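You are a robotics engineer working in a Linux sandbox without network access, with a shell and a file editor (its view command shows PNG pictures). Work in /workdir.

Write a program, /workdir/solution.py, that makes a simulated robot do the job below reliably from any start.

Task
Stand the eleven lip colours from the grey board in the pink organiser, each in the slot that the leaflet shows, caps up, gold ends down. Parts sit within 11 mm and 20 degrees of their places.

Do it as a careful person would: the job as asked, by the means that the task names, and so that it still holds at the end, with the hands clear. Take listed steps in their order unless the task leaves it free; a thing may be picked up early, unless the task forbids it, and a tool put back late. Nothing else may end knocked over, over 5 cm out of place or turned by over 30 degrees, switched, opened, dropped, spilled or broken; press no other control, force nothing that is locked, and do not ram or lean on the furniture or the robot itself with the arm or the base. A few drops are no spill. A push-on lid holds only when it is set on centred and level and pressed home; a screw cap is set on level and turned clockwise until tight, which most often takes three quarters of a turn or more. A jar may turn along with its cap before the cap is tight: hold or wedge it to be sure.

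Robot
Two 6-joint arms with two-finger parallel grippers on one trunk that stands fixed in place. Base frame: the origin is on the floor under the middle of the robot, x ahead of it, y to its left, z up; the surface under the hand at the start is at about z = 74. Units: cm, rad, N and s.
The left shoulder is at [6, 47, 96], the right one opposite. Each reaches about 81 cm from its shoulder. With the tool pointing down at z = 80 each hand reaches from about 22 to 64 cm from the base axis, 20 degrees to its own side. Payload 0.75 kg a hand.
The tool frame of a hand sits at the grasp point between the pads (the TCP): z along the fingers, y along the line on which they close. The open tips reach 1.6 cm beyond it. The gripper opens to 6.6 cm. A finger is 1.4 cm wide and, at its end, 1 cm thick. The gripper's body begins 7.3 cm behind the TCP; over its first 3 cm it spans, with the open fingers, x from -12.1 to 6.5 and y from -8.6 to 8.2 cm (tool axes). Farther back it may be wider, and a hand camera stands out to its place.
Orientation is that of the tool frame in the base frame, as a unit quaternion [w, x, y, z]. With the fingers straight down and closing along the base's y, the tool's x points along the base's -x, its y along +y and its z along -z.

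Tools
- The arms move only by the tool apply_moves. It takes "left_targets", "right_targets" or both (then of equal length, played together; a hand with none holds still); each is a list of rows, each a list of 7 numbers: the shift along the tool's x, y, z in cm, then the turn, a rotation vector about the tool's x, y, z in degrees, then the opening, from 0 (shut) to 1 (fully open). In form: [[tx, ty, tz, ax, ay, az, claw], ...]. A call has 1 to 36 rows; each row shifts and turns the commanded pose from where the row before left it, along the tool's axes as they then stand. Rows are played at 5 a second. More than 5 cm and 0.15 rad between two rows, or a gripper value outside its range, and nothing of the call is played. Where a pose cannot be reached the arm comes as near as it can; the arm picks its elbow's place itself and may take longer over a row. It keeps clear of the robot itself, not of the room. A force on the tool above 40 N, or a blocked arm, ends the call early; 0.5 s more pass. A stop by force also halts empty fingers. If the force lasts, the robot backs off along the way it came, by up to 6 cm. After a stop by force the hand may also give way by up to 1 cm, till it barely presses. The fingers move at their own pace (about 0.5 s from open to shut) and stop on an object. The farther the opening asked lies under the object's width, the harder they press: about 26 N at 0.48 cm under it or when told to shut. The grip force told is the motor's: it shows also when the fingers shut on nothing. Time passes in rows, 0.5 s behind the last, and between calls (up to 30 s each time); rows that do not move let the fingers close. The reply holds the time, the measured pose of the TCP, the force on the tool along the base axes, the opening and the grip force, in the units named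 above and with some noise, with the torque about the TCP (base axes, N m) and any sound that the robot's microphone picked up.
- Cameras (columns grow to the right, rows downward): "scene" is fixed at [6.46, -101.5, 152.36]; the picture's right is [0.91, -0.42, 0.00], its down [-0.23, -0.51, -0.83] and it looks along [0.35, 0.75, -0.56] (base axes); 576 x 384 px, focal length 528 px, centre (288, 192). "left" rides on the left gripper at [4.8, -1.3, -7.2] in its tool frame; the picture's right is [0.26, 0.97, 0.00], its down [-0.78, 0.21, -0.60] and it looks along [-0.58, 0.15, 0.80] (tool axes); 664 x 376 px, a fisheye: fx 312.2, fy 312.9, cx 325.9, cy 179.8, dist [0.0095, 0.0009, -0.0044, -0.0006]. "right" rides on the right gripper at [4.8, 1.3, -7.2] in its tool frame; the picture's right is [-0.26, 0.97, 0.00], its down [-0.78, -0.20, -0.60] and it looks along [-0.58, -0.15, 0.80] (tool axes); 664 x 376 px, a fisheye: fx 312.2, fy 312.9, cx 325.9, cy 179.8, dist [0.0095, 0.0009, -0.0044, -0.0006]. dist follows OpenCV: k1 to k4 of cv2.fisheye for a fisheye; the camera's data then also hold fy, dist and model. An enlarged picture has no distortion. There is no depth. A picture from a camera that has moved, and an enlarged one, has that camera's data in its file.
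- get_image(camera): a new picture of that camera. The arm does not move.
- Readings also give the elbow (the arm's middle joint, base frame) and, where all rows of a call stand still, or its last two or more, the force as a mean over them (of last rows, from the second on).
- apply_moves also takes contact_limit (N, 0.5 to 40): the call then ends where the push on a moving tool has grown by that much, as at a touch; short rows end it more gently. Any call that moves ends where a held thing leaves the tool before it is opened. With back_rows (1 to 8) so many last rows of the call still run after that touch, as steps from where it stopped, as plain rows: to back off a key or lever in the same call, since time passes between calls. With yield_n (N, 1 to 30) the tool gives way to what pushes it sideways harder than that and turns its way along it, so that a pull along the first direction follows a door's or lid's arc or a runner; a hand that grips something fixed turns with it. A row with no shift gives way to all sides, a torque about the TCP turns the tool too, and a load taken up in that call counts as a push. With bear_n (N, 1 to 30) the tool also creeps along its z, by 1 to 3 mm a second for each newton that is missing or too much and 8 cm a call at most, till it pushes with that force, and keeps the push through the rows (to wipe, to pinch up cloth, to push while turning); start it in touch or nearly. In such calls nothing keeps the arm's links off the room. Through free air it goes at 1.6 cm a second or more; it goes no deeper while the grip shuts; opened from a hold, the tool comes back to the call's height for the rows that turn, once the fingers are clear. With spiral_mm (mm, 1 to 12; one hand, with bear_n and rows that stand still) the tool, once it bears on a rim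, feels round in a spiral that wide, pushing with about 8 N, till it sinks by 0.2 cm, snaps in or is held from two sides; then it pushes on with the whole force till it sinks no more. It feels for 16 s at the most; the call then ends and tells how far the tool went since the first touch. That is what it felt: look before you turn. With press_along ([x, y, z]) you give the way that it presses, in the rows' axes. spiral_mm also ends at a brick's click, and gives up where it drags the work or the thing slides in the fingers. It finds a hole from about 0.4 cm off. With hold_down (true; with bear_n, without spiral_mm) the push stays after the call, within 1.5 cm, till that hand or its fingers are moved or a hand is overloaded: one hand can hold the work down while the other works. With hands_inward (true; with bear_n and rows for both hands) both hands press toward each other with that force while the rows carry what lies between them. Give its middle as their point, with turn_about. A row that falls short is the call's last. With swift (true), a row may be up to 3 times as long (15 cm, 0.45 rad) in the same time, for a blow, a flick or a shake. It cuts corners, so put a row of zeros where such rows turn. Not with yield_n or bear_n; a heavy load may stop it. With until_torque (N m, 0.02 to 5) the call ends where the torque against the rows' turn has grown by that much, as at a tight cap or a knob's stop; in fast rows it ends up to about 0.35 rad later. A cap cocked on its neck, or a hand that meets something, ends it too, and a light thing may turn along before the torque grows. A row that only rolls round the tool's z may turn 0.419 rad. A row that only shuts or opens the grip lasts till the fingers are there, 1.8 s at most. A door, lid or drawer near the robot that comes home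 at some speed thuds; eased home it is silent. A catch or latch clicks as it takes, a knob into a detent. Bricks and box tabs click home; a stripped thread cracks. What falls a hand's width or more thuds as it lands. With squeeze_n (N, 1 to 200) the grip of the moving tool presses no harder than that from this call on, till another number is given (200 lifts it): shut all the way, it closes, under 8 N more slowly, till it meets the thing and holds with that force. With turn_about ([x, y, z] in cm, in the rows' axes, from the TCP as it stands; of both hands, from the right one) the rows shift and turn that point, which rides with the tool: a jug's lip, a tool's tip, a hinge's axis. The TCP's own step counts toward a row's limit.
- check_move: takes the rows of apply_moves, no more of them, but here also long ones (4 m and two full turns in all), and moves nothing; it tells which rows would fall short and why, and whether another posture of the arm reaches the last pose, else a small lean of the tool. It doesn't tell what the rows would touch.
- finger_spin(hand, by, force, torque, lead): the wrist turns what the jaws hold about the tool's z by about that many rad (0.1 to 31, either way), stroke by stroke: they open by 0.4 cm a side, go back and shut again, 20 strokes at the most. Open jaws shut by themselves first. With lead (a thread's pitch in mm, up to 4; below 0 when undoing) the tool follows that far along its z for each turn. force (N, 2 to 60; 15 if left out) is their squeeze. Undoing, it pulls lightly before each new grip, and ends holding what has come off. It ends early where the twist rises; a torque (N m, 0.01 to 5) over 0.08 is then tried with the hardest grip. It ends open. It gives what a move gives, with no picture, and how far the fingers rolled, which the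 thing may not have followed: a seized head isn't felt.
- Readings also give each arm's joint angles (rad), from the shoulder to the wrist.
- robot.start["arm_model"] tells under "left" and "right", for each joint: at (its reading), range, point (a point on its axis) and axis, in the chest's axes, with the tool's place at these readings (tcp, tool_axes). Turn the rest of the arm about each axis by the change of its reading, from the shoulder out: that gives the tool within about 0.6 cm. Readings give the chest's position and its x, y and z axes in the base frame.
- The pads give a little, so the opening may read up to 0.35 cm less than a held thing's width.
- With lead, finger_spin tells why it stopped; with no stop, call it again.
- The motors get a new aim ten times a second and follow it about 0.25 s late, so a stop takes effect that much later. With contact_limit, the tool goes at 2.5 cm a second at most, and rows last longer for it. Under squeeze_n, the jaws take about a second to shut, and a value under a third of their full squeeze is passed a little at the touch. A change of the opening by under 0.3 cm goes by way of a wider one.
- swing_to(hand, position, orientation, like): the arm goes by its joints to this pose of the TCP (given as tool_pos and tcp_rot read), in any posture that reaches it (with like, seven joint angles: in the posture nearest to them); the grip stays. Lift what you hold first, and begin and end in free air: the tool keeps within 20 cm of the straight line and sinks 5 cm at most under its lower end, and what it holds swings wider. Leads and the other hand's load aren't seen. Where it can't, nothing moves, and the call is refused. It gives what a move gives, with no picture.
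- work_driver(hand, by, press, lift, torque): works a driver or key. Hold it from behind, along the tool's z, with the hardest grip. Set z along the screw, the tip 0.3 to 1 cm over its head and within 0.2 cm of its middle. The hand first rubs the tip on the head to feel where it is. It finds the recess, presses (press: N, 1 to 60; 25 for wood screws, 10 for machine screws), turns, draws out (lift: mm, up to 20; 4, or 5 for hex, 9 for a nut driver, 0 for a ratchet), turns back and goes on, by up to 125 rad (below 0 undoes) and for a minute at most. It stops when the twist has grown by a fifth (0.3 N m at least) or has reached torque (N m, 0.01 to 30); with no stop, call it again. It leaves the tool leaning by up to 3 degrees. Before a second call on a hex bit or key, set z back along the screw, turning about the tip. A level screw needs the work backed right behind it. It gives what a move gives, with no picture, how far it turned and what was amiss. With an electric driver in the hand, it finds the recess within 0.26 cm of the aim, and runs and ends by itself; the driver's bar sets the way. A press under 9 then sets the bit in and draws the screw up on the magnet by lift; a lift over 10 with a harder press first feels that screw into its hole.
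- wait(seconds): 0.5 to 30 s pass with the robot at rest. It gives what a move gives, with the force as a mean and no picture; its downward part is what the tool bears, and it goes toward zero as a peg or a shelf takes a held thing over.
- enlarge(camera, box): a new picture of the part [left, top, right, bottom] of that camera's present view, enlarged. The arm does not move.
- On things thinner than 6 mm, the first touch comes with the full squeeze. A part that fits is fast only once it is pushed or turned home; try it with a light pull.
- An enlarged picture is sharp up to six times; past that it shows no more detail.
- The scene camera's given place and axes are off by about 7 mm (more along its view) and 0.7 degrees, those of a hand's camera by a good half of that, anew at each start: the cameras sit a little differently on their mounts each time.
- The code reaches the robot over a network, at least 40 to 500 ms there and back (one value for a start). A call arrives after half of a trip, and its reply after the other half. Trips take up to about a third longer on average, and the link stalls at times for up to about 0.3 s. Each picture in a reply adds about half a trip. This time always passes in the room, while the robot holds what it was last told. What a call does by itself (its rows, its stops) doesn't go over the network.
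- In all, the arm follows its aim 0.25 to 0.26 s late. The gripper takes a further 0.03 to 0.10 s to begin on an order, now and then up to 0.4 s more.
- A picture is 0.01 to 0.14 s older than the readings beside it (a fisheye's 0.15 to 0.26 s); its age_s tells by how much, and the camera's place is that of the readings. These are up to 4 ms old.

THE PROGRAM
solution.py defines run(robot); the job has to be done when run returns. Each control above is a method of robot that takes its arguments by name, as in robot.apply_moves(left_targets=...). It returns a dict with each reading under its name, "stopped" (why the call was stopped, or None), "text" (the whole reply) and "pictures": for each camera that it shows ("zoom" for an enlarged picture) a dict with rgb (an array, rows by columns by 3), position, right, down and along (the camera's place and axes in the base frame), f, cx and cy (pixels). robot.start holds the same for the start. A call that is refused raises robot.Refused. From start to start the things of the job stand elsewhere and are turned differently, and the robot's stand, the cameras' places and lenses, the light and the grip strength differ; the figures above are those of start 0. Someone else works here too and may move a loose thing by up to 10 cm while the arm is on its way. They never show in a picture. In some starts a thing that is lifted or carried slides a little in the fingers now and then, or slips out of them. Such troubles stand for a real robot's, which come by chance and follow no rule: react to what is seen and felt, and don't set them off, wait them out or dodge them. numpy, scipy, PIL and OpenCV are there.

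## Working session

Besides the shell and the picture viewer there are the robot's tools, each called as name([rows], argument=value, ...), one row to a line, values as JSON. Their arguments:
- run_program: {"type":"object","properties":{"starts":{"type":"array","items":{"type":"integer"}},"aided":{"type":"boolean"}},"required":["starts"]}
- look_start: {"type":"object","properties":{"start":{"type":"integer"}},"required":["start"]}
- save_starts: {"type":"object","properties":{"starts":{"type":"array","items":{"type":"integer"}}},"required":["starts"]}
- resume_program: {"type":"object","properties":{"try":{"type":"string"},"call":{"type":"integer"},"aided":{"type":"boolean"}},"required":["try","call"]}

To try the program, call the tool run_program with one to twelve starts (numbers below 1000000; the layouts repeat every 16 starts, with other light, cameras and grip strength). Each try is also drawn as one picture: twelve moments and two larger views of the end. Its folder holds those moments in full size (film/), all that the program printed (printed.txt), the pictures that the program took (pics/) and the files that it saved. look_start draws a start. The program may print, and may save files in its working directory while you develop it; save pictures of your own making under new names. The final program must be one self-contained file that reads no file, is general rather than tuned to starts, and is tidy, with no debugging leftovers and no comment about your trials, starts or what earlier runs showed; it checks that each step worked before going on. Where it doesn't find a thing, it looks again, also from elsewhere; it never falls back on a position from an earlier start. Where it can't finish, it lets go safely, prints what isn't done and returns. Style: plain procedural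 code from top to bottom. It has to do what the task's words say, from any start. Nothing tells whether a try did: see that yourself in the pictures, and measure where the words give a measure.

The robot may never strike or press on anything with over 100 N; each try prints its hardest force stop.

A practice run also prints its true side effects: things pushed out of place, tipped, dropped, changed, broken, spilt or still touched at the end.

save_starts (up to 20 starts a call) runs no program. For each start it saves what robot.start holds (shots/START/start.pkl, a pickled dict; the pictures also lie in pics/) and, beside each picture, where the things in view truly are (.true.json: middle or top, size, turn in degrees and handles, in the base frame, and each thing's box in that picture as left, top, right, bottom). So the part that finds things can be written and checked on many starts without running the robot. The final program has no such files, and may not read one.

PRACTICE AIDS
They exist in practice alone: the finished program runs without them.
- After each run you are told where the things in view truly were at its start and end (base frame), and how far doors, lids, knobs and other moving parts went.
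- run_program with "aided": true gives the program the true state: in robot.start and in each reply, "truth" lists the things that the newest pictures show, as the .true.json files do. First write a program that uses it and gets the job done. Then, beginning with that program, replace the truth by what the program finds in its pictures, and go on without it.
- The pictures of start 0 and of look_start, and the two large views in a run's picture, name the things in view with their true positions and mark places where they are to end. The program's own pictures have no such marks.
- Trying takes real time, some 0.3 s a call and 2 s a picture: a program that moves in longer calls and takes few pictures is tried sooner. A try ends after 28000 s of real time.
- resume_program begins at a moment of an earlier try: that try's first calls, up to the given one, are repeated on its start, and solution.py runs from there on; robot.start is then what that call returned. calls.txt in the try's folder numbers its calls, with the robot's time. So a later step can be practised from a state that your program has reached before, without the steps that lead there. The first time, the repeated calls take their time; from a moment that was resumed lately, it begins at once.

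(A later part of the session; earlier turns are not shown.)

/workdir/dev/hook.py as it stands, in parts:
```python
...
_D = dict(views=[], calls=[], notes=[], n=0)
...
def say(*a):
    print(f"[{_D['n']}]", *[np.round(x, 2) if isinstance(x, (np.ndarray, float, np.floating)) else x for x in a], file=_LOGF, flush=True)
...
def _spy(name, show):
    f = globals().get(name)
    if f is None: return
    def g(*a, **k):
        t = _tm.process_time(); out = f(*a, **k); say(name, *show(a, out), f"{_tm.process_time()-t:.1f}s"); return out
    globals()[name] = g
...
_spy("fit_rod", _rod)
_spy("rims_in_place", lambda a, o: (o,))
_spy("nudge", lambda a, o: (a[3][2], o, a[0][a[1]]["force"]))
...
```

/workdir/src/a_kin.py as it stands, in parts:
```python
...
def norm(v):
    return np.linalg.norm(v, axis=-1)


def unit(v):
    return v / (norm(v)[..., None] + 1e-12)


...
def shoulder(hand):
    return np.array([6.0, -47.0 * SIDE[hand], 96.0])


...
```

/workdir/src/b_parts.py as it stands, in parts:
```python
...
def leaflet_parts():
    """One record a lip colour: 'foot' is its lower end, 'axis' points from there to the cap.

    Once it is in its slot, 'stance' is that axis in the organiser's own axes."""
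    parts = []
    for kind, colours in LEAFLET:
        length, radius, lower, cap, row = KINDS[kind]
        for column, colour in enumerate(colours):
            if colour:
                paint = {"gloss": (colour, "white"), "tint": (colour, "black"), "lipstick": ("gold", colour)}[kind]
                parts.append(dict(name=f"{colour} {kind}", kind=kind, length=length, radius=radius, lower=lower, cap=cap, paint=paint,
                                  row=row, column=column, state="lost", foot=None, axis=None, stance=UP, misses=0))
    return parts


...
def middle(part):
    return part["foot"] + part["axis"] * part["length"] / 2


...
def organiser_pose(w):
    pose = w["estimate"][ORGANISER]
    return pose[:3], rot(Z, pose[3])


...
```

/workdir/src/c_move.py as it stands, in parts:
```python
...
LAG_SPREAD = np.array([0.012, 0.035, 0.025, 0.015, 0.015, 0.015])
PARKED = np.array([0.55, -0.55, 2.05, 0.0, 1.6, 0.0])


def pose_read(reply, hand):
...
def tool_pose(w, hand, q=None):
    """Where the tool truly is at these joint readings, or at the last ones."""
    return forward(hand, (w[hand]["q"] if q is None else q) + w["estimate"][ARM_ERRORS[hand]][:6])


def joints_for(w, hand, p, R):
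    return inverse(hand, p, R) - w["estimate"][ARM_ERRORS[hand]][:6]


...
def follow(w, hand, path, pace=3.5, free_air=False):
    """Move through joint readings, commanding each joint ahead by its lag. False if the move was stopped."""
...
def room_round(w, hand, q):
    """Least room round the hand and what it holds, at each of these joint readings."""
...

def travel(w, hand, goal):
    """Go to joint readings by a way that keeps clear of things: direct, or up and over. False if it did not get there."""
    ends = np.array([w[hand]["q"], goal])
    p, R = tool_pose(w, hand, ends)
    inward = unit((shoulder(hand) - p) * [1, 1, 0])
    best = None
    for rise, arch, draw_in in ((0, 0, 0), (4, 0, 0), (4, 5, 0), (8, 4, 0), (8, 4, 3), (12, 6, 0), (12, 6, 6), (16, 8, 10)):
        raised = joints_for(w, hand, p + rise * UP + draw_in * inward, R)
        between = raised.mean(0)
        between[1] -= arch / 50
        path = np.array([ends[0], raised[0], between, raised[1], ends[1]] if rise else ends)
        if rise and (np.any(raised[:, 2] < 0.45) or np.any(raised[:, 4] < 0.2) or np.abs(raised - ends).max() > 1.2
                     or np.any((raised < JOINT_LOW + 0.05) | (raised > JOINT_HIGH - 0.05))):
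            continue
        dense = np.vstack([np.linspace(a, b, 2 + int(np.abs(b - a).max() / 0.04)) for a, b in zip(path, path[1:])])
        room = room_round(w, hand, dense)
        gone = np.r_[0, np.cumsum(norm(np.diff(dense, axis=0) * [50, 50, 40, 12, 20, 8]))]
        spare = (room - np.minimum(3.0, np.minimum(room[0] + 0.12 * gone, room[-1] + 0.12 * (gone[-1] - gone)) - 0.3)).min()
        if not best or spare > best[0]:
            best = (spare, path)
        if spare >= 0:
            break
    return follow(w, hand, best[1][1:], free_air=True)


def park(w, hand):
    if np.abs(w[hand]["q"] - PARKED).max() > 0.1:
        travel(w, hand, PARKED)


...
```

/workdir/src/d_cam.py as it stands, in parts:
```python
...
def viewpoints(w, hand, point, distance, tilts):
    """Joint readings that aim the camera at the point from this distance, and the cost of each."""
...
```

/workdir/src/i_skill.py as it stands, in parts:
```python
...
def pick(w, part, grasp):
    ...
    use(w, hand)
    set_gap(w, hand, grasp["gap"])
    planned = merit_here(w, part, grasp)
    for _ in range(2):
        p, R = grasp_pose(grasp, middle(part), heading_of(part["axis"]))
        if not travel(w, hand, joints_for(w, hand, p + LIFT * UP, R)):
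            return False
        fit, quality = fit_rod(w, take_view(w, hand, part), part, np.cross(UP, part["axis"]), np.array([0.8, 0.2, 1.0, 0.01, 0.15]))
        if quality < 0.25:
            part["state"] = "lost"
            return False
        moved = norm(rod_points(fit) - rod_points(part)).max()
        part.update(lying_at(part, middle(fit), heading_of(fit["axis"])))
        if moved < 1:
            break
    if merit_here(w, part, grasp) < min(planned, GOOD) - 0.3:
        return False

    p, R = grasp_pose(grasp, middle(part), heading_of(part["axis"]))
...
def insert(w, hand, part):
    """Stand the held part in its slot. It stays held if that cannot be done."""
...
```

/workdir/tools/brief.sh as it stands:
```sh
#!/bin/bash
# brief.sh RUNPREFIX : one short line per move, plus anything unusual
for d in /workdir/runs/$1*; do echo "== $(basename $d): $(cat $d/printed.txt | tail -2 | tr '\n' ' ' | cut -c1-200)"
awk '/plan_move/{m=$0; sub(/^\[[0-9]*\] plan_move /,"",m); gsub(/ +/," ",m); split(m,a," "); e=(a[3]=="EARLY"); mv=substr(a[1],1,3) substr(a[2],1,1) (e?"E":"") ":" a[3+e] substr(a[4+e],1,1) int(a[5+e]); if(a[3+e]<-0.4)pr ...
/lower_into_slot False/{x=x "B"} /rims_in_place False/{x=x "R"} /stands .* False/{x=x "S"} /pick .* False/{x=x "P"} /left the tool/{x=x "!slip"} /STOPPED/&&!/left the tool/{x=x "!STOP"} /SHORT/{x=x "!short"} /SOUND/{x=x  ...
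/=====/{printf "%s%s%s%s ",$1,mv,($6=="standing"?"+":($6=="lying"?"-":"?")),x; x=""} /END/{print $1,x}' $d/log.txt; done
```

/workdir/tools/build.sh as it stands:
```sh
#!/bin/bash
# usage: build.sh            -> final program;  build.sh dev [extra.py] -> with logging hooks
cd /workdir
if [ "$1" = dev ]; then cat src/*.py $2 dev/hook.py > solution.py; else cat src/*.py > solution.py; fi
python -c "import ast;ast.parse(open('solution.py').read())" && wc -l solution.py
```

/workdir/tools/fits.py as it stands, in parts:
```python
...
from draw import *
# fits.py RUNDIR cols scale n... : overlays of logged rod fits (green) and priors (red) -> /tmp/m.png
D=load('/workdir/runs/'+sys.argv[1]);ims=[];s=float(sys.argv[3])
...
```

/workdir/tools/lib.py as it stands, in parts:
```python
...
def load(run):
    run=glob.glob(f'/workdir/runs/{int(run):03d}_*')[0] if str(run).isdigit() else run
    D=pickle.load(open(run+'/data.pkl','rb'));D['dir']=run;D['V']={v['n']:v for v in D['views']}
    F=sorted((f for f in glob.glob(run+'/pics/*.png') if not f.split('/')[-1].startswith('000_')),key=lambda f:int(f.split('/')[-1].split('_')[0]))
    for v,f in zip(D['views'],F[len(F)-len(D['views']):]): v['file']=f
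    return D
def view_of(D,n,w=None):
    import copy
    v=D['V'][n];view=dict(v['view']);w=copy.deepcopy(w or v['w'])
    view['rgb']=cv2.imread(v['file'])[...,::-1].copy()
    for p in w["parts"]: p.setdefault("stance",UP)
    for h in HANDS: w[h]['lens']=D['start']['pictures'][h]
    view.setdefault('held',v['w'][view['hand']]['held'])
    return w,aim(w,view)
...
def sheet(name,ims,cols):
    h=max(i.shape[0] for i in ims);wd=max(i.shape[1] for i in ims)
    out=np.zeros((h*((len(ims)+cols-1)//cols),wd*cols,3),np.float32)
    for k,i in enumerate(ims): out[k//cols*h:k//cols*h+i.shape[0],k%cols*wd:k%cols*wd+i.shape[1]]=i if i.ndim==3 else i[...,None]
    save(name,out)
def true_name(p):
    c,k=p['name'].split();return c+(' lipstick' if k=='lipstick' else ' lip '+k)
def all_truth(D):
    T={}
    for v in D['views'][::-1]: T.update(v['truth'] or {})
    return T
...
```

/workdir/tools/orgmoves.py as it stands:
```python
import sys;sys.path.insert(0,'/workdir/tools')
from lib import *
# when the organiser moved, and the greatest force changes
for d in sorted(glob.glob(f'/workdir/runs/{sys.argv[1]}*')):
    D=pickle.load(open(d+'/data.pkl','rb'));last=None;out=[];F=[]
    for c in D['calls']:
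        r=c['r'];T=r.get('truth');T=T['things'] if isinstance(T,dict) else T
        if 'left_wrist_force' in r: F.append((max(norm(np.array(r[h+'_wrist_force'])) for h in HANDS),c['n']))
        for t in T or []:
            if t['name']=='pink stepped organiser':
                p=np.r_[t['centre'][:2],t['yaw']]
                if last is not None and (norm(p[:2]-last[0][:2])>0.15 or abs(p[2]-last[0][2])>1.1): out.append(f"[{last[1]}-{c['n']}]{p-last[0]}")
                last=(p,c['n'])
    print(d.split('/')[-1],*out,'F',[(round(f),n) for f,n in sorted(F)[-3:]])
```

resume_program(try="015_start33", call=231, aided=true)

```text
start 33: the program ran to its end; ended at 545 s after 10 calls; force stops 0; side effects: none; picture: runs/016_start33/film.png
truly, at the start (base frame, cm): pink stepped organiser middle [32.2, -8.4, 77.7], turned 2.0 degrees; red lip gloss middle [36.8, -30.3, 75.7], turned -100.0 degrees; yellow lip gloss middle [53.0, 10.4, 75.7], turned -87.0 degrees; purple lip gloss middle [38.5, -0.2, 75.7], turned 78.0 degrees; green lip gloss middle [50.4, -25.5, 75.7], turned 91.0 degrees; blue lip tint middle [48.9, -37.1, 75.7], turned -104.0 degrees; orange lip tint middle [39.0, 11.6, 75.7], turned -104.0 degrees; pink lip tint middle [52.5, -1.4, 75.7], turned -96.0 degrees; teal lip tint middle [36.1, -24.2, 75.7], turned -83.0 degrees; black lipstick middle [39.2, 5.6, 75.8], turned -89.0 degrees; white lipstick middle [34.7, -36.5, 75.8], turned 74.0 degrees; brown lipstick middle [52.3, 4.4, 75.8], turned 97.0 degrees; lilac t-shirt middle [54.8, 34.8, 78.8]; white washing basket middle [52.5, 34.0, 78.5], turned 180.0 degrees; grey felt board middle [44.2, -12.8, 74.4], turned -94.0 degrees
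truly, at the end (base frame, cm): pink stepped organiser middle [31.7, -7.5, 77.7], turned -5.0 degrees; red lip gloss middle [27.7, -4.4, 82.9], turned -6.0 degrees; yellow lip gloss middle [30.5, -4.5, 82.9], turned 30.0 degrees; purple lip gloss middle [33.2, 0.8, 78.6], turned -34.0 degrees; green lip gloss middle [36.0, -5.5, 82.9], turned 40.0 degrees; blue lip tint middle [48.9, -37.1, 75.7], turned -104.0 degrees; orange lip tint middle [39.0, 11.6, 75.7], turned -104.0 degrees; pink lip tint middle [42.0, -1.6, 75.7], turned -141.0 degrees; teal lip tint middle [32.3, -7.3, 80.3], turned 115.0 degrees; black lipstick middle [39.2, 5.6, 75.8], turned -89.0 degrees; white lipstick middle [34.7, -36.5, 75.8], turned 74.0 degrees; brown lipstick middle [52.3, 4.4, 75.8], turned 97.0 degrees; grey felt board middle [44.2, -12.8, 74.4], turned -94.0 degrees; organiser leaflet middle [77.4, -19.9, 87.3], turned -87.0 degrees; white washing basket middle [52.5, 34.0, 78.5], turned 180.0 degrees; lilac t-shirt middle [54.8, 34.8, 78.8]
[([52.1, -1.2, 77.9], 91)]
[48.7, -0.71, 82.54] [4.4, -7.5, -2.2]
[([51.7, -1.6, 81.1], 96)]
[49.26, -1.68, 86.7] [4.4, -5.5, 0.1]
[([43.2, 1.8, 76.4], 99)]
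[49.35, -1.62, 86.62] [2.1, -3.6, 1.0]
[([42.0, -1.6, 75.7], 90)]
[49.16, -1.51, 83.14] [0.5, -1.8, 1.6]
[([42.0, -1.6, 75.7], 90)]
```

```bash
cd /workdir && tools/build.sh dev && python - <<'E'
import sys;sys.path.insert(0,'/workdir/tools')
from lib import *
D=load('/workdir/runs/015_start33')
for c in D['calls']:
    r=c['r']
    if 230<=c['n']<=238 or c['n'] in (253,254): print(c['n'],r['left_joint angles'],r['left_elbow'],r['left_torque'],r['right_tool_pos'],r['right_wrist_force'])
w,v=view_of(D,226)
print(w['board'],[(p['name'],p['state'],middle(p)) for p in w['parts'] if p['state']=='lying'])
print(D['calls'][231]['r']['text'][-600:])
T=all_truth(D);print({k:(t['centre'],t.get('size'),t.get('yaw')) for k,t in T.items() if 'lip' not in k})
E
ls runs/015_start33/film | head -20
```

```text
1704 solution.py
230 [0.948, 1.098, 0.0, 0.815, -0.459, 0.915, 1.047] [23.14, 23.01, 104.58] [0.05, -0.06, 0.04] [22.86, -36.74, 107.2] [1.9, 1.0, 1.0]
231 [0.948, 1.063, 0.0, 0.801, -0.421, 0.995, 0.998] [22.8, 23.35, 105.18] [-0.09, -0.08, -0.05] [22.86, -36.73, 107.22] [1.4, 0.7, 0.1]
232 [0.761, 0.958, 0.0, 0.843, 0.398, 0.829, -0.742] [26.18, 27.85, 108.62] [0.0, 0.1, -0.03] [22.84, -36.75, 107.23] [1.8, 0.7, 0.3]
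233 [0.763, 0.963, 0.0, 0.864, 0.421, 0.759, -0.764] [26.49, 27.38, 108.11] [-0.13, 0.02, -0.06] [22.84, -36.76, 107.23] [1.7, 0.8, -0.1]
234 [0.763, 0.965, 0.0, 0.869, 0.426, 0.757, -0.766] [26.49, 27.38, 108.11] [-0.19, -0.09, 0.04] [22.83, -36.76, 107.23] [0.2, 1.0, 0.6]
235 [0.763, 0.965, 0.0, 0.871, 0.433, 0.757, -0.764] [26.49, 27.38, 108.11] [-0.23, 0.06, 0.05] [22.83, -36.77, 107.24] [0.9, 0.7, 0.3]
236 [0.747, 0.948, 0.0, 0.817, 0.386, 0.852, -0.71] [26.78, 27.99, 108.47] [-0.09, -0.09, 0.07] [22.82, -36.78, 107.24] [0.2, 1.4, 0.5]
237 [0.819, 0.948, 0.0, 0.99, 0.192, 0.705, -0.332] [24.88, 26.48, 108.5] [0.13, 0.12, -0.03] [22.82, -36.78, 107.25] [1.1, 0.8, -0.5]
238 [0.817, 0.997, 0.0, 1.005, 0.211, 0.637, -0.361] [25.39, 26.31, 107.02] [0.16, 0.17, -0.05] [22.81, -36.8, 107.24] [1.6, 0.7, -0.9]
253 [0.757, 1.014, 0.0, 0.866, 0.377, 0.834, -0.738] [26.59, 27.61, 106.66] [-0.03, -0.1, 0.0] [22.76, -36.84, 107.32] [1.2, 0.5, 0.6]
254 [0.757, 1.049, 0.0, 0.871, 0.393, 0.798, -0.761] [27.05, 26.96, 105.7] [0.05, 0.08, -0.04] [22.76, -36.84, 107.32] [-0.8, 0.3, 0.7]
[ 44.   -13.    -0.07] [('blue tint', 'lying', array([ 48.7 , -36.91,  75.62])), ('orange tint', 'lying', array([38.94, 11.71, 75.62])), ('pink tint', 'lying', array([52.2 , -1.26, 75.62])), ('black lipstick', 'lying', array([39.16,  5.24, 75.74])), ('white lipstick', 'lying', array([ 34.28, -36.43,  75.74])), ('brown lipstick', 'lying', array([52.11,  4.46, 75.74]))]
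3, 0.398, 0.829, -0.742]
left_elbow: [26.18, 27.85, 108.62]
right_tool_pos: [22.84, -36.75, 107.23]
right_tcp_rot: [0.028, -0.27, 0.963, 0.009]
right_wrist_force: [1.8, 0.7, 0.3]
right_mean force: [1.19, 1.2, 0.04]
right_torque: [0.03, -0.05, 0.02]
right_gripper_width: 2.35
right_gripper_force: 0.0
right_joint angles: [0.545, -0.576, 0.0, 2.054, 0.002, 1.604, -0.003]
right_elbow: [-3.54, -52.55, 124.2]
left joints allow a turn about the tool's z of: [2.269, -3.665]
chest position: [-0.02, -0.0, 95.97]
chest axes: [[1.0, 0.0, 0.0003], [0.0, 1.0, 0.0001], [-0.0003, -0.0001, 1.0]]
stops so far: 1
{'pink stepped organiser': ([32.2, -8.4, 77.7], [11.1, 8.4, 5.8], 2.0), 'lilac t-shirt': ([54.8, 34.8, 78.8], None, None), 'grey felt board': ([44.2, -12.8, 74.4], [58.0, 29.0, 0.8], -94.0), 'white washing basket': ([52.5, 34.0, 78.5], [31.0, 25.0, 9.0], 180.0), 'organiser leaflet': ([77.4, -19.9, 87.3], [42.0, 19.3, 26.5], -87.0), 'folded lilac t-shirt': ([48.6, -62.9, 74.9], [28.6, 37.2, 2.0], -91.0), 'jar candle': ([87.5, 41.0, 78.5], [8.0, 8.0, 9.0], -100.0)}
00_0s.png
01_46s.png
02_98s.png
03_127s.png
04_171s.png
05_265s.png
06_330s.png
07_462s.png
08_586s.png
09_730s.png
10_997s.png
11_1087s.png
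```

```bash
cd /workdir && python - <<'E'
f='src/c_move.py';s=open(f).read()
a=s.index('def travel(');b=s.index('def park(')
s=s[:a]+'''def way_to(w, hand, goal):
    """Joint readings that lead to the goal clear of things: direct, or up and over. None if there is no such way."""
    ends = np.array([w[hand]["q"], goal])
    p, R = tool_pose(w, hand, ends)
    inward = unit((shoulder(hand) - p) * [1, 1, 0])
    best = (-np.inf, None)
    for rise, arch, draw_in in ((0, 0, 0), (4, 0, 0), (4, 5, 0), (8, 4, 0), (8, 4, 3), (12, 6, 0), (12, 6, 6), (16, 8, 10), (16, 20, 0)):
        raised = joints_for(w, hand, p + rise * UP + draw_in * inward, R)
        awkward = (raised[:, 2] < 0.45) | (raised[:, 4] < 0.2) | (np.abs(raised - ends).max(1) > 1.2)
        awkward |= np.any((raised < JOINT_LOW + 0.05) | (raised > JOINT_HIGH - 0.05), 1)
        raised[awkward] = ends[awkward] - rise * SHOULDER_RISE
        path = np.array([ends[0], raised[0], raised.mean(0) - arch * SHOULDER_RISE, raised[1], ends[1]] if rise else ends)
        dense = np.vstack([np.linspace(a, b, 2 + int(np.abs(b - a).max() / 0.04)) for a, b in zip(path, path[1:])])
        room = room_round(w, hand, dense)
        gone = np.r_[0, np.cumsum(norm(np.diff(dense, axis=0) * [50, 50, 40, 12, 20, 8]))]
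        spare = (room - np.minimum(3.0, np.minimum(room[0] + 0.12 * gone, room[-1] + 0.12 * (gone[-1] - gone)) - 0.3)).min()
        if spare > best[0] and room.min() > min(room[0], room[-1], 1) - 0.7:
            best = (spare, path[1:])
        if best[0] >= 0:
            break
    return best[1]


def travel(w, hand, goal):
    """Go to these joint readings. False if it did not get there."""
    path = way_to(w, hand, goal)
    return path is not None and follow(w, hand, path, free_air=True)


'''+s[b:]
s=s.replace('''PARKED = np.array([0.55, -0.55, 2.05, 0.0, 1.6, 0.0])
''','''PARKED = np.array([0.55, -0.55, 2.05, 0.0, 1.6, 0.0])
SHOULDER_RISE = np.array([0, 0.02, 0, 0, 0, 0])  # taken from the joint angles, it lifts the hand by about 1 cm
''')
open(f,'w').write(s)
E
cat > /tmp/t.py <<'E'
import sys;sys.path.insert(0,'/workdir/tools')
from lib import *
rng=np.random.default_rng(0)
for run,ns in (('015_start33',(21,226,413)),('015_start40',(22,319))):
  D=load('/workdir/runs/'+run)
  for n in ns:
    n=min(D['V'],key=lambda k:abs(k-n));w,v=view_of(D,n)
    for hand in HANDS:
        w[hand]['held']=None;w[hand]['gap']=6.6
        q=np.vstack([viewpoints(w,hand,organiser_pose(w)[0]+4.5*UP,d,(0,20,35,48))[0] for d in (18,22,25)]+[[PARKED]*20])
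        out=[];none=0
        for k in range(40):
            a,b=q[rng.integers(len(q),size=2)];w[hand]['q']=a;path=way_to(w,hand,b)
            if path is None: none+=1;continue
            path=np.vstack([a,path]);dense=np.vstack([np.linspace(a,b,30) for a,b in zip(path,path[1:])])
            out.append(room_round(w,hand,dense).min())
        print(run,n,hand,len(q),'none',none,np.sort(out)[:5])
E
python /tmp/t.py; python - <<'E'
import re,glob,numpy as np
Q=[]
for f in glob.glob('/workdir/runs/01[345]_*/log.txt'):
    L=open(f).read().split('\n')
    for a,b in zip(L,L[1:]):
        m=re.match(r'\[\d+\] fit_rod \w+ \w+ lying ([\d.]+) .* T \[(.*)\]',a)
        if m and 'scan' not in b and not (b.split(' ')[0]==a.split(' ')[0] and 'fit_rod' in b): Q.append((float(m[1]),np.linalg.norm([float(x) for x in m[2].split()]),f[14:25],a.split()[0]))
Q.sort();print(len(Q),[(q,round(float(e),1),r,n) for q,e,r,n in Q[:16]]);print('bad with high q',[(q,round(float(e),1),r,n) for q,e,r,n in Q if e>0.5 and q>0.4])
E
```

```text
015_start33 21 right 740 none 0 [3.06 3.1  3.83 3.85 4.1 ]
015_start33 21 left 353 none 0 [3.04 3.06 3.29 3.5  3.74]
015_start33 226 right 415 none 0 [3.   3.02 3.09 3.09 3.1 ]
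015_start33 226 left 161 none 0 [3.02 3.03 3.04 3.07 3.1 ]
015_start33 417 right 403 none 0 [3.02 3.08 3.09 3.09 3.1 ]
015_start33 417 left 161 none 0 [3.07 3.07 3.07 3.1  3.1 ]
015_start40 21 right 409 none 0 [3.36 3.38 3.76 4.04 4.19]
015_start40 21 left 87 none 0 [3.2  3.31 3.34 3.51 3.7 ]
015_start40 323 right 244 none 0 [3.23 3.26 3.26 3.26 3.33]
015_start40 323 left 60 none 0 [3.05 3.11 3.2  3.23 3.23]
353 [(0.11, 10.1, '015_start37', '[357]'), (0.13, 8.2, '013_start2/', '[289]'), (0.26, 5.7, '015_start33', '[245]'), (0.31, 3.1, '015_start33', '[264]'), (0.31, 3.2, '015_start33', '[262]'), (0.38, 4.2, '015_start33', '[247]'), (0.39, 4.5, '013_start20', '[337]'), (0.54, 0.2, '014_start25', '[301]'), (0.58, 0.1, '013_start7/', '[326]'), (0.59, 0.1, '014_start23', '[334]'), (0.59, 0.1, '014_start18', '[351]'), (0.59, 0.1, '015_start37', '[380]'), (0.6, 0.1, '014_start23', '[181]'), (0.6, 0.2, '013_start2/', '[297]'), (0.61, 0.1, '013_start7/', '[286]'), (0.61, 0.1, '015_start46', '[319]')]
bad with high q [(0.68, 0.6, '013_start3/', '[393]')]
```

```bash
cd /workdir && python - <<'E'
def sub(f,a,b):
    s=open(f).read(); assert s.count(a)==1,(f,a,s.count(a)); open(f,'w').write(s.replace(a,b))
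B,D,E_,F,G,I,Y=['src/'+x+'.py' for x in 'b_parts d_cam e_org f_rod g_plan i_skill y_start'.split()]
sub(B,'stance=UP, misses=0))','stance=UP, misses=0, unseen=0))')
sub(I,'''        if quality < 0.25:
            part["state"] = "lost"
''','''        if quality < max(0.46 - 0.05 * part["unseen"], 0.25):
            part.update(state="lost", unseen=part["unseen"] + 1)
''')
E
cat > dev/t_drop.py <<'E'


# ================= development only: let go of the held part on the way, to practise the recovery
import random as _rnd
DROP_P, DROP_ROWS = 0.45, (6, 30)
_follow0 = follow
class _Dropper:
    def __init__(s, r, hand, row): s.r, s.hand, s.row, s.Refused = r, hand, row, r.Refused
    def __getattr__(s, n): return getattr(s.r, n)
    def apply_moves(s, **k):
        key = s.hand + "_targets"; rows = k[key]
        if s.row is None: return s.r.apply_moves(**k)
        rows = [list(r) for r in rows[:s.row + 2]]
        for r in rows[-3:]: r[6] = 0.45
        s.row = None
        s.r.apply_moves(**{key: rows})
        out = s.r.apply_moves(**{key: [[0, 0, 0, 0, 0, 0, 0]]})
        say("DROPPED at", np.array(out[s.hand + "_tool_pos"]))
        return dict(out, stopped="dropped")
def follow(w, hand, path, pace=3.5, free_air=False):
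    arm = w[hand]
    if not arm["held"]: arm["carried"] = False
    if free_air and arm["held"] and not arm.get("carried"):
        arm["carried"] = True
        _rnd.seed(int(w["estimate"][24] * 1e6) + _D["n"])
        if _rnd.random() < DROP_P:
            robot = w["robot"]; w["robot"] = _Dropper(robot, hand, _rnd.randint(*DROP_ROWS))
            try: return _follow0(w, hand, path, pace, free_air)
            finally: w["robot"] = robot
    return _follow0(w, hand, path, pace, free_air)
E
python - <<'E'
s=open('/workdir/dev/hook.py').read()
s=s.replace('_spy("rims_in_place"','''_way = way_to
def way_to(w, hand, goal):
    o = _way(w, hand, goal)
    if o is None: say("NOWAY", hand, w[hand]["q"], goal)
    return o
_spy("rims_in_place"''')
open('/workdir/dev/hook.py','w').write(s)
s=open('/workdir/tools/brief.sh').read()
s=s.replace('/come_to_slot False/','/NOWAY/{x=x "!noway"} /DROPPED/{x=x "D"} /come_to_slot False/')
open('/workdir/tools/brief.sh','w').write(s)
E
tools/build.sh dev dev/t_drop.py
```

```text
1744 solution.py
```

run_program(starts=[49,57,61,63,50,54], aided=true)

```text
start 49: the program ran to its end; ended at 1654 s after 779 calls; force stops 0; side effects: lip red on the floor; picture: runs/017_start49/film.png
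truly, at the start (base frame, cm): pink stepped organiser middle [32.2, -8.4, 77.7], turned 2.0 degrees; red lip gloss middle [36.8, -30.3, 75.7], turned -100.0 degrees; yellow lip gloss middle [53.0, 10.4, 75.7], turned -87.0 degrees; purple lip gloss middle [38.5, -0.2, 75.7], turned 78.0 degrees; green lip gloss middle [50.4, -25.5, 75.7], turned 91.0 degrees; blue lip tint middle [48.9, -37.1, 75.7], turned -104.0 degrees; orange lip tint middle [39.0, 11.6, 75.7], turned -104.0 degrees; pink lip tint middle [52.5, -1.4, 75.7], turned -96.0 degrees; teal lip tint middle [36.1, -24.2, 75.7], turned -83.0 degrees; black lipstick middle [39.2, 5.6, 75.8], turned -89.0 degrees; white lipstick middle [34.7, -36.5, 75.8], turned 74.0 degrees; brown lipstick middle [52.3, 4.4, 75.8], turned 97.0 degrees; grey felt board middle [44.2, -12.8, 74.4], turned -94.0 degrees; white washing basket middle [52.5, 34.0, 78.5], turned 180.0 degrees; lilac t-shirt middle [54.8, 34.8, 78.8]
truly, at the end (base frame, cm): pink stepped organiser middle [32.2, -8.1, 77.7], turned -1.0 degrees; red lip gloss middle [-23.7, -57.7, 0.9], turned 60.0 degrees; yellow lip gloss middle [31.0, -5.1, 82.9], turned 3.0 degrees; purple lip gloss middle [33.5, -5.3, 82.9], turned 36.0 degrees; green lip gloss middle [36.2, -5.5, 82.9], turned 106.0 degrees; blue lip tint middle [28.2, -7.8, 80.8], turned 1.0 degrees; orange lip tint middle [30.8, -8.0, 80.8], turned -7.0 degrees; pink lip tint middle [33.6, -7.9, 80.8], turned -3.0 degrees; teal lip tint middle [36.1, -8.3, 80.8], turned -3.0 degrees; black lipstick middle [28.1, -10.8, 78.9], turned 0.0 degrees; white lipstick middle [30.8, -10.8, 78.9], turned 16.0 degrees; brown lipstick middle [31.6, -14.6, 75.8], turned 81.0 degrees; lilac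 t-shirt middle [54.8, 34.8, 78.8]; white washing basket middle [52.5, 34.0, 78.5], turned 180.0 degrees
Not in the organiser: red gloss, brown lipstick

start 57: the program ran to its end; ended at 2529 s after 992 calls; force stops 0; side effects: none; picture: runs/017_start57/film.png
truly, at the start (base frame, cm): pink stepped organiser middle [39.6, -12.3, 77.7], turned -24.0 degrees; red lip gloss middle [36.6, -32.3, 75.7], turned -99.0 degrees; yellow lip gloss middle [51.7, 8.8, 75.7], turned -86.0 degrees; purple lip gloss middle [37.5, -2.2, 75.7], turned 79.0 degrees; green lip gloss middle [50.1, -27.2, 75.7], turned 92.0 degrees; blue lip tint middle [48.9, -38.8, 75.7], turned -103.0 degrees; orange lip tint middle [37.7, 9.7, 75.7], turned -103.0 degrees; pink lip tint middle [51.5, -3.0, 75.7], turned -95.0 degrees; teal lip tint middle [35.7, -26.3, 75.7], turned -82.0 degrees; black lipstick middle [38.0, 3.6, 75.8], turned -88.0 degrees; white lipstick middle [34.7, -38.6, 75.8], turned 75.0 degrees; brown lipstick middle [51.2, 2.8, 75.8], turned 98.0 degrees; grey felt board middle [43.5, -14.7, 74.4], turned -93.0 degrees; white washing basket middle [52.5, 34.0, 78.5], turned 180.0 degrees; lilac t-shirt middle [54.8, 34.8, 78.8]; organiser leaflet middle [77.4, -21.0, 87.3], turned -97.0 degrees
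truly, at the end (base frame, cm): pink stepped organiser middle [38.9, -11.6, 77.7], turned -26.0 degrees; red lip gloss middle [36.2, -7.6, 82.9], turned -4.0 degrees; yellow lip gloss middle [39.1, -8.6, 82.9], turned -96.0 degrees; purple lip gloss middle [41.7, -9.7, 82.9], turned -94.0 degrees; green lip gloss middle [43.7, -10.9, 82.9], turned 70.0 degrees; blue lip tint middle [35.2, -9.6, 80.8], turned 18.0 degrees; orange lip tint middle [37.4, -16.8, 75.7], turned -14.0 degrees; pink lip tint middle [40.2, -12.2, 80.8], turned -27.0 degrees; teal lip tint middle [42.7, -13.4, 80.8], turned -23.0 degrees; black lipstick middle [34.0, -12.2, 78.9], turned -12.0 degrees; white lipstick middle [36.4, -13.4, 78.9], turned 18.0 degrees; brown lipstick middle [41.2, -15.8, 78.9], turned 71.0 degrees; lilac t-shirt middle [54.8, 34.8, 78.8]; white washing basket middle [52.5, 34.0, 78.5], turned 180.0 degrees; grey felt board middle [43.5, -14.6, 74.4], turned -93.0 degrees
Not in the organiser: orange tint

start 61: the program ran to its end; ended at 1516 s after 694 calls; force stops 0; side effects: lip yellow on the floor; lip teal on the floor; lip white on the floor; picture: runs/017_start61/film.png
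truly, at the start (base frame, cm): pink stepped organiser middle [43.0, -7.9, 77.7], turned -21.0 degrees; red lip gloss middle [46.6, -27.3, 75.7], turned -98.0 degrees; yellow lip gloss middle [60.7, 14.1, 75.7], turned -85.0 degrees; purple lip gloss middle [46.8, 2.9, 75.7], turned 80.0 degrees; green lip gloss middle [60.0, -21.9, 75.7], turned 93.0 degrees; blue lip tint middle [59.1, -33.5, 75.7], turned -102.0 degrees; orange lip tint middle [46.7, 14.7, 75.7], turned -102.0 degrees; pink lip tint middle [60.8, 2.3, 75.7], turned -94.0 degrees; teal lip tint middle [45.6, -21.3, 75.7], turned -81.0 degrees; black lipstick middle [47.2, 8.7, 75.8], turned -87.0 degrees; white lipstick middle [44.9, -33.6, 75.8], turned 76.0 degrees; brown lipstick middle [60.4, 8.1, 75.8], turned 99.0 degrees; grey felt board middle [53.1, -9.5, 74.4], turned -92.0 degrees
truly, at the end (base frame, cm): pink stepped organiser middle [42.9, -8.1, 77.7], turned -21.0 degrees; red lip gloss middle [40.2, -4.4, 82.9], turned -5.0 degrees; yellow lip gloss middle [16.5, -37.6, 0.9], turned -110.0 degrees; purple lip gloss middle [45.2, -6.2, 82.9], turned -110.0 degrees; green lip gloss middle [47.7, -7.1, 82.9], turned 19.0 degrees; blue lip tint middle [39.3, -6.6, 80.8], turned -112.0 degrees; orange lip tint middle [41.6, -7.4, 80.8], turned -105.0 degrees; pink lip tint middle [44.0, -8.7, 80.8], turned -20.0 degrees; teal lip tint middle [22.4, -16.1, 0.9], turned -103.0 degrees; black lipstick middle [38.3, -9.0, 78.9], turned -97.0 degrees; brown lipstick middle [45.7, -12.1, 78.9], turned -22.0 degrees
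Not in the organiser: yellow gloss, teal tint, white lipstick

start 63: the program ran to its end; ended at 1482 s after 671 calls; force stops 0; side effects: none; picture: runs/017_start63/film.png
truly, at the start (base frame, cm): pink stepped organiser middle [39.6, 1.0, 77.7], turned -5.0 degrees; red lip gloss middle [41.2, -14.2, 75.7], turned -96.0 degrees; yellow lip gloss middle [54.1, 27.6, 75.7], turned -83.0 degrees; purple lip gloss middle [40.5, 16.0, 75.7], turned 82.0 degrees; green lip gloss middle [54.4, -8.4, 75.7], turned 95.0 degrees; blue lip tint middle [53.8, -20.0, 75.7], turned -100.0 degrees; orange lip tint middle [40.1, 27.8, 75.7], turned -100.0 degrees; pink lip tint middle [54.5, 15.8, 75.7], turned -92.0 degrees; teal lip tint middle [40.0, -8.2, 75.7], turned -79.0 degrees; black lipstick middle [40.7, 21.8, 75.8], turned -85.0 degrees; white lipstick middle [39.6, -20.5, 75.8], turned 78.0 degrees; brown lipstick middle [53.9, 21.6, 75.8], turned 101.0 degrees; lilac t-shirt middle [59.8, 49.8, 78.8]; white washing basket middle [57.5, 49.0, 78.5], turned 180.0 degrees; grey felt board middle [47.1, 3.8, 74.4], turned -90.0 degrees
truly, at the end (base frame, cm): pink stepped organiser middle [39.4, 0.9, 77.7], turned -6.0 degrees; red lip gloss middle [35.8, 4.0, 82.9], turned -53.0 degrees; yellow lip gloss middle [38.3, 3.8, 82.9], turned 158.0 degrees; purple lip gloss middle [41.1, 3.4, 82.9], turned -76.0 degrees; green lip gloss middle [43.6, 3.0, 82.9], turned -1.0 degrees; blue lip tint middle [35.4, 1.3, 80.8], turned -7.0 degrees; orange lip tint middle [38.2, 1.3, 80.8], turned 175.0 degrees; pink lip tint middle [40.8, 1.0, 80.8], turned -5.0 degrees; teal lip tint middle [43.4, 0.6, 80.8], turned 1.0 degrees;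 black lipstick middle [35.0, -1.4, 78.9], turned -119.0 degrees; white lipstick middle [37.6, -1.8, 78.9], turned 15.0 degrees; brown lipstick middle [48.7, -0.5, 75.8], turned 61.0 degrees; folded lilac t-shirt middle [51.9, -48.4, 76.9], turned -89.0 degrees
Not in the organiser: brown lipstick

start 50: the program ran to its end; ended at 1543 s after 747 calls; force stops 0; side effects: lip blue on the floor; picture: runs/017_start50/film.png
truly, at the start (base frame, cm): pink stepped organiser middle [44.4, -7.2, 77.7], turned -42.0 degrees; red lip gloss middle [43.0, -27.2, 75.7], turned -97.0 degrees; yellow lip gloss middle [56.7, 14.4, 75.7], turned -84.0 degrees; purple lip gloss middle [42.9, 3.0, 75.7], turned 81.0 degrees; green lip gloss middle [56.3, -21.6, 75.7], turned 94.0 degrees; blue lip tint middle [55.5, -33.2, 75.7], turned -101.0 degrees; orange lip tint middle [42.7, 14.8, 75.7], turned -101.0 degrees; pink lip tint middle [56.9, 2.6, 75.7], turned -93.0 degrees; teal lip tint middle [41.9, -21.2, 75.7], turned -80.0 degrees; black lipstick middle [43.2, 8.8, 75.8], turned -86.0 degrees; white lipstick middle [41.3, -33.5, 75.8], turned 77.0 degrees; brown lipstick middle [56.4, 8.4, 75.8], turned 100.0 degrees; grey felt board middle [49.3, -9.3, 74.4], turned -91.0 degrees; white washing basket middle [57.5, 39.0, 78.5], turned 180.0 degrees; lilac t-shirt middle [59.8, 39.8, 78.8]
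truly, at the end (base frame, cm): pink stepped organiser middle [44.3, -7.3, 77.7], turned -42.0 degrees; red lip gloss middle [43.1, -2.6, 82.9], turned -90.0 degrees; yellow lip gloss middle [44.9, -4.3, 82.9], turned -89.0 degrees; purple lip gloss middle [47.1, -6.5, 82.9], turned -87.0 degrees; green lip gloss middle [48.7, -8.0, 82.9], turned -155.0 degrees; blue lip tint middle [25.1, -22.0, 1.0], turned -153.0 degrees; orange lip tint middle [43.4, -6.4, 80.8], turned -35.0 degrees; pink lip tint middle [45.3, -7.9, 80.8], turned -124.0 degrees; teal lip tint middle [47.4, -10.1, 80.8], turned -148.0 degrees; black lipstick middle [39.5, -6.7, 78.9], turned -44.0 degrees; white lipstick middle [41.4, -8.4, 78.9], turned -71.0 degrees; brown lipstick middle [45.4, -11.9, 78.9], turned -23.0 degrees
Not in the organiser: blue tint

start 54: the program ran to its end; ended at 1299 s after 630 calls; force stops 0; side effects: none; picture: runs/017_start54/film.png
truly, at the start (base frame, cm): pink stepped organiser middle [46.3, -10.7, 77.7], turned -150.0 degrees; red lip gloss middle [37.1, -31.0, 75.7], turned -93.0 degrees; yellow lip gloss middle [48.0, 11.3, 75.7], turned -80.0 degrees; purple lip gloss middle [35.0, -0.9, 75.7], turned 85.0 degrees; green lip gloss middle [50.0, -24.6, 75.7], turned 98.0 degrees; blue lip tint middle [49.9, -36.2, 75.7], turned -97.0 degrees; orange lip tint middle [34.0, 10.9, 75.7], turned -97.0 degrees; pink lip tint middle [49.0, -0.4, 75.7], turned -89.0 degrees; teal lip tint middle [35.6, -25.1, 75.7], turned -76.0 degrees; black lipstick middle [34.9, 4.9, 75.8], turned -82.0 degrees; white lipstick middle [35.8, -37.4, 75.8], turned 81.0 degrees; brown lipstick middle [48.1, 5.3, 75.8], turned 104.0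 degrees; grey felt board middle [42.2, -12.8, 74.4], turned -87.0 degrees; white washing basket middle [52.5, 34.0, 78.5], turned 180.0 degrees; lilac t-shirt middle [54.8, 34.8, 78.8]
truly, at the end (base frame, cm): pink stepped organiser middle [46.5, -11.1, 77.7], turned -148.0 degrees; red lip gloss middle [35.5, 1.1, 75.7], turned -94.0 degrees; yellow lip gloss middle [49.0, -13.0, 82.9], turned -171.0 degrees; purple lip gloss middle [35.0, 3.2, 75.7], turned -97.0 degrees; green lip gloss middle [44.6, -15.5, 82.9], turned 109.0 degrees; blue lip tint middle [50.0, -8.7, 80.8], turned -146.0 degrees; orange lip tint middle [47.8, -10.5, 80.8], turned -151.0 degrees; pink lip tint middle [45.3, -11.6, 80.8], turned -159.0 degrees; teal lip tint middle [43.1, -12.9, 80.8], turned -150.0 degrees; black lipstick middle [48.4, -6.7, 78.9], turned 80.0 degrees; white lipstick middle [46.3, -8.1, 78.9], turned -99.0 degrees; brown lipstick middle [41.6, -11.0, 78.9], turned 159.0 degrees; lilac t-shirt middle [54.8, 34.8, 78.8]; white washing basket middle [52.5, 34.0, 78.5], turned 180.0 degrees; grey felt board middle [42.2, -12.8, 74.4], turned -87.0 degrees
Not in the organiser: red gloss, purple gloss
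```

```bash
cd /workdir; cat > tools/drops.py <<'E'
import sys;sys.path.insert(0,'/workdir/tools')
from lib import *
import re
for d in sorted(glob.glob(f'/workdir/runs/{sys.argv[1]}*')):
    D=pickle.load(open(d+'/data.pkl','rb'));L=open(d+'/log.txt').read().split('\n');print(d[-11:])
    for i,l in enumerate(L):
        if 'DROPPED' in l or 'left the tool' in l:
            n=int(re.match(r'\[(\d+)',l)[1]);name=None
            for k in L[i::-1]:
                m=re.search(r'plan_move (\w+ \w+) .*(None|\])',k)
                if m: name=m[1];kind='ins' if m[2]=='None' else 'lay';break
            r=D['calls'][n-1]['r'];h='left' if 'left_targets' in D['calls'][n-1]['k'] else 'right';p=np.array(r[h+'_tool_pos']);at=None
            for c in D['calls'][n:]:
                T=c['r'].get('truth');T=T['things'] if isinstance(T,dict) else T
                t=[t for t in T or [] if t['name']==true_name(dict(name=name))]
                if t and 'pos' not in c['name'] and c['name'] in('get_image','enlarge'): at=(np.array(t[0]['centre']),t[0].get('tilt'));break
            print('  ',n,'inj' if 'DROPPED' in l else 'real',name,kind,p.round(0),*( (at[0].round(0),at[1],'moved',round(norm((at[0]-p)[:2]))) if at else ('never seen',)))
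E
python tools/drops.py 017; python tools/drops.py 01[345] | grep real
```

```text
017_start49
   61 inj red gloss ins [ 39. -25.  88.] [ 48. -13.  76.] 90 moved 15
   77 inj red gloss ins [ 45. -15.  87.] [ 48. -11.  76.] 90 moved 5
   92 inj red gloss ins [ 32. -16.  94.] [ 29. -19.  76.] 90 moved 5
   106 inj red gloss lay [ 40. -19.  81.] [ 37. -19.  76.] 90 moved 2
   120 inj red gloss ins [ 32. -16.  94.] [-24. -58.   1.] 90 moved 70
   179 inj yellow gloss lay [45. -7. 81.] [ 44. -11.  76.] 90 moved 4
   220 inj purple gloss lay [ 43.   1. 100.] [40.  0. 76.] 90 moved 3
   235 inj purple gloss lay [43. -5. 81.] [43. -5. 76.] 90 moved 0
   273 inj green gloss ins [ 35. -10.  96.] [ 41. -12.  78.] 67 moved 7
   302 inj green gloss lay [ 42. -13.  80.] [ 41. -14.  76.] 90 moved 2
   410 inj orange tint lay [39. 12. 85.] [40. 12. 76.] 90 moved 1
   557 inj white lipstick ins [ 33. -11.  95.] [ 36. -16.  76.] 90 moved 5
   573 inj white lipstick lay [ 41. -19.  81.] [ 39. -18.  76.] 90 moved 1
   587 inj white lipstick lay [ 40. -19.  80.] [ 40. -19.  76.] 90 moved 1
   641 inj brown lipstick ins [ 34. -15.  94.] [ 32. -15.  76.] 90 moved 2
017_start50
   162 inj yellow gloss ins [ 49. -17.  88.] [ 53. -21.  76.] 90 moved 6
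   238 inj blue tint ins [45. -8. 99.] [ 25. -22.   1.] 90 moved 24
   405 inj teal tint ins [ 46. -19.  93.] [ 42. -19.  76.] 90 moved 4
   528 inj black lipstick ins [33. -7. 92.] [ 36. -10.  76.] 90 moved 4
   543 inj black lipstick lay [ 45. -19.  81.] [ 43. -18.  76.] 90 moved 3
017_start54
   63 inj red gloss ins [43. -9. 95.] [36.  1. 76.] 90 moved 13
   77 inj yellow gloss lay [39. -3. 87.] [43.  1. 76.] 90 moved 6
   135 inj green gloss ins [ 47. -15. 101.] [ 48. -22.  76.] 90 moved 8
   195 inj teal tint lay [ 36. -26.  84.] [ 36. -25.  76.] 90 moved 0
   238 inj pink tint lay [ 34. -19.  81.] [ 34. -15.  76.] 90 moved 4
   281 inj orange tint ins [41.  4. 87.] [35.  5. 78.] 94 moved 6
   401 inj black lipstick ins [43.  1. 92.] [ 37. -10.  76.] 90 moved 12
   532 inj orange tint lay [45.  9. 81.] [45.  9. 76.] 90 moved 0
   547 inj orange tint ins [40. -7. 95.] [36. -5. 76.] 90 moved 5
   575 real orange tint ins [ 34. -14.  81.] [ 34. -10.  76.] 90 moved 5
017_start57
   87 inj yellow gloss lay [48.  7. 81.] [53.  8. 76.] 90 moved 5
   102 inj yellow gloss lay [50.  9. 81.] [52.  9. 76.] 90 moved 2
   143 inj purple gloss ins [ 42. -14. 104.] [ 45. -33.  76.] 90 moved 19
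   199 inj green gloss ins [ 41. -15.  95.] [ 46. -19.  78.] 66 moved 6
   262 inj blue tint lay [ 46. -37.  80.] [ 46. -37.  76.] 90 moved 1
   337 inj orange tint ins [ 38. -16.  98.] [47. -4. 76.] 90 moved 15
   357 inj orange tint ins [ 34.  -8. 106.] [25. -4. 75.] 90 moved 9
   372 inj orange tint lay [ 49. -19.  81.] [ 57. -16.  76.] 90 moved 8
   386 inj orange tint lay [ 51. -17.  80.] [ 53. -17.  76.] 90 moved 2
   400 inj orange tint ins [ 37. -18.  94.] [ 37. -17.  76.] 90 moved 1
   509 inj pink tint ins [ 47. -16.  87.] [ 50. -16.  76.] 90 moved 3
   592 inj teal tint ins [ 39. -23.  90.] [ 38. -21.  76.] 90 moved 3
   676 inj white lipstick lay [ 37. -36.  81.] [ 36. -37.  76.] 90 moved 1
   714 inj brown lipstick ins [ 44. -13.  94.] [48. -9. 76.] 90 moved 5
   744 inj brown lipstick ins [ 42. -21.  90.] [ 42. -25.  76.] 90 moved 4
   758 inj brown lipstick lay [ 43. -25.  84.] [ 42. -25.  76.] 90 moved 0
   772 inj brown lipstick ins [ 39. -19.  94.] [ 34. -23.  76.] 90 moved 7
   786 inj brown lipstick lay [ 35. -25.  85.] [ 34. -25.  76.] 90 moved 1
   910 inj pink tint ins [ 45. -16.  91.] [ 49. -14.  76.] 90 moved 5
017_start61
   106 inj yellow gloss ins [ 51. -11.  87.] [54. -7. 76.] 90 moved 5
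   122 inj yellow gloss ins [ 44. -11.  95.] [ 16. -38.   1.] 90 moved 38
   249 inj teal tint ins [ 43. -15.  93.] [ 22. -16.   1.] 90 moved 21
   314 inj pink tint lay [52. -3. 81.] [53. -3. 76.] 90 moved 1
   356 inj orange tint lay [47. 14. 84.] [50. 15. 76.] 90 moved 3
   437 inj brown lipstick lay [59.  9. 81.] [59.  7. 76.] 90 moved 2
   508 inj black lipstick lay [47.  9. 80.] [47. 10. 76.] 90 moved 0
017_start63
   122 inj yellow gloss lay [54. 14. 88.] [61. 20. 76.] 90 moved 8
   138 inj yellow gloss lay [51. 14. 84.] [49.  8. 76.] 90 moved 6
   283 inj orange tint lay [ 45.  20. 103.] [40. 29. 76.] 90 moved 11
   297 inj orange tint ins [38. 23. 94.] [42. 25. 76.] 90 moved 4
   326 inj orange tint ins [ 36. -11.  89.] [ 35. -12.  76.] 90 moved 2
   405 inj black lipstick lay [41. 20. 93.] [40. 21. 76.] 90 moved 1
   435 inj black lipstick ins [45. -2. 96.] [48.  6. 76.] 90 moved 9
   465 inj black lipstick ins [ 39. -10.  92.] [38. -8. 76.] 90 moved 3
   494 inj black lipstick ins [ 40. -11.  89.] [40. -8. 76.] 90 moved 3
   550 inj white lipstick ins [40. -2. 96.] [35. -8. 76.] 90 moved 8
   578 inj white lipstick ins [ 40. -12.  89.] [ 40. -10.  76.] 90 moved 1
   590 real white lipstick ins [ 40. -13.  81.] [ 40. -11.  76.] 90 moved 3
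   629 inj brown lipstick lay [44. -8. 95.] [49. -0. 76.] 90 moved 9
   62 real green gloss ins [ 47. -18.  88.] [ 54. -21.  76.] 90 moved 7
   399 real white lipstick lay [ 43. -25.  78.] [ 43. -25.  76.] 90 moved 0
   375 real brown lipstick ins [49.  5. 90.] [49.  7. 76.] 90 moved 2
   401 real brown lipstick ins [48. 11. 80.] [47.  8. 76.] 90 moved 3
   144 real purple gloss lay [43. -2. 81.] [44. -5. 76.] 90 moved 3
   279 real orange tint lay [48. 22. 78.] [49. 22. 76.] 90 moved 1
   310 real orange tint ins [53. -1. 79.] [52.  4. 76.] 90 moved 4
   102 real yellow gloss ins [ 50. -11.  80.] [49. -6. 76.] 90 moved 5
   100 real purple gloss ins [37. 16. 90.] [36. 15. 76.] 90 moved 0
```

```bash
cd /workdir && tools/brief.sh 017 | grep -o "^==.*\|[^ ]*giveup[^ ]*\|[^ ]*\(STOP\|short\|noway\|[PBSRC]\)[^ ]*" | tr '\n' ' ' | sed 's/==/\n==/g'; echo; python tools/orgmoves.py 017; python - <<'E'
import sys;sys.path.insert(0,'/workdir/tools')
from lib import *
ims=[]
for run,n0 in (('49',641),('57',400),('63',629),('54',77),('49',273),('57',199),('54',281),('57',357)):
    D=load('/workdir/runs/017_start'+run);n=min(k for k in D['V'] if k>n0);w,v=view_of(D,n);im=v['rgb'].copy();cv2.putText(im,f'{run}:{n}',(5,20),0,0.7,(255,255,0),2);ims.append(im[:300,60:604])
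sheet('/tmp/m.png',ims,3)
E
```

```text
== 017_start49: Not in the organiser: red gloss, brown lipstick  [281]greg:0.9r90?P [496]blut:0.75r55+BB brol:-0.76r45(giveup) brol:-0.75r45(giveup) brol:-0.81r45(giveup) S 
== 017_start50: Not in the organiser: blue tint  [56]greg:0.96r65?P ^^SS 
== 017_start54: Not in the organiser: red gloss, purple gloss  redg:-0.68l45(giveup) purg:-0.95r105(giveup) [372]blal:0.1l65?P [380]blal:0.22l65?P [386]blal:0.14l65?P [489]brol:0.98l55+R redg:-0.89l45(giveup) purg:-0.93r75(giveup) [533]orat:0.24l75?^SD [576]orat:0.31r45?!slipP redg:-0.89l45(giveup) purg:-0.93r75(giveup) 
== 017_start57: Not in the organiser: orange tint  orat:-2.21r60(giveup) [478]pint:0.97r65-BBB [523]pint:0.77r65?vP [533]pint:0.77r65?vP [544]pint:0.77r65?vP [555]pint:0.77r65?vP [566]pint:0.77r65?vP [577]pint:0.77r65?vP [825]brol:0.99r55+vB [859]greg:0.78r90?vS^P orat:-2.06r75(giveup) orat:-2.08r105(giveup) SSS 
== 017_start61: Not in the organiser: yellow gloss, teal tint, white lipstick  
== 017_start63: Not in the organiser: brown lipstick  [591]whil:0.96r55?!slipP brol:-0.81l75(giveup) brol:-0.75l75(giveup) brol:-0.75l75(giveup) 
017_start49 F [(15, 477), (18, 478), (20, 463)]
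017_start50 F [(9, 367), (9, 601), (10, 350)]
017_start54 [211-212][ 0.1 -0.2  1. ] F [(10, 208), (10, 89), (19, 593)]
017_start57 [305-306][-0.2 -0.1  1. ] [373-374][-0.6  0.4 -4. ] F [(21, 576), (22, 470), (22, 455)]
017_start61 [340-341][-0.1 -0.2 -1. ] F [(10, 434), (11, 325), (11, 463)]
017_start63 F [(9, 511), (10, 452), (12, 454)]
```

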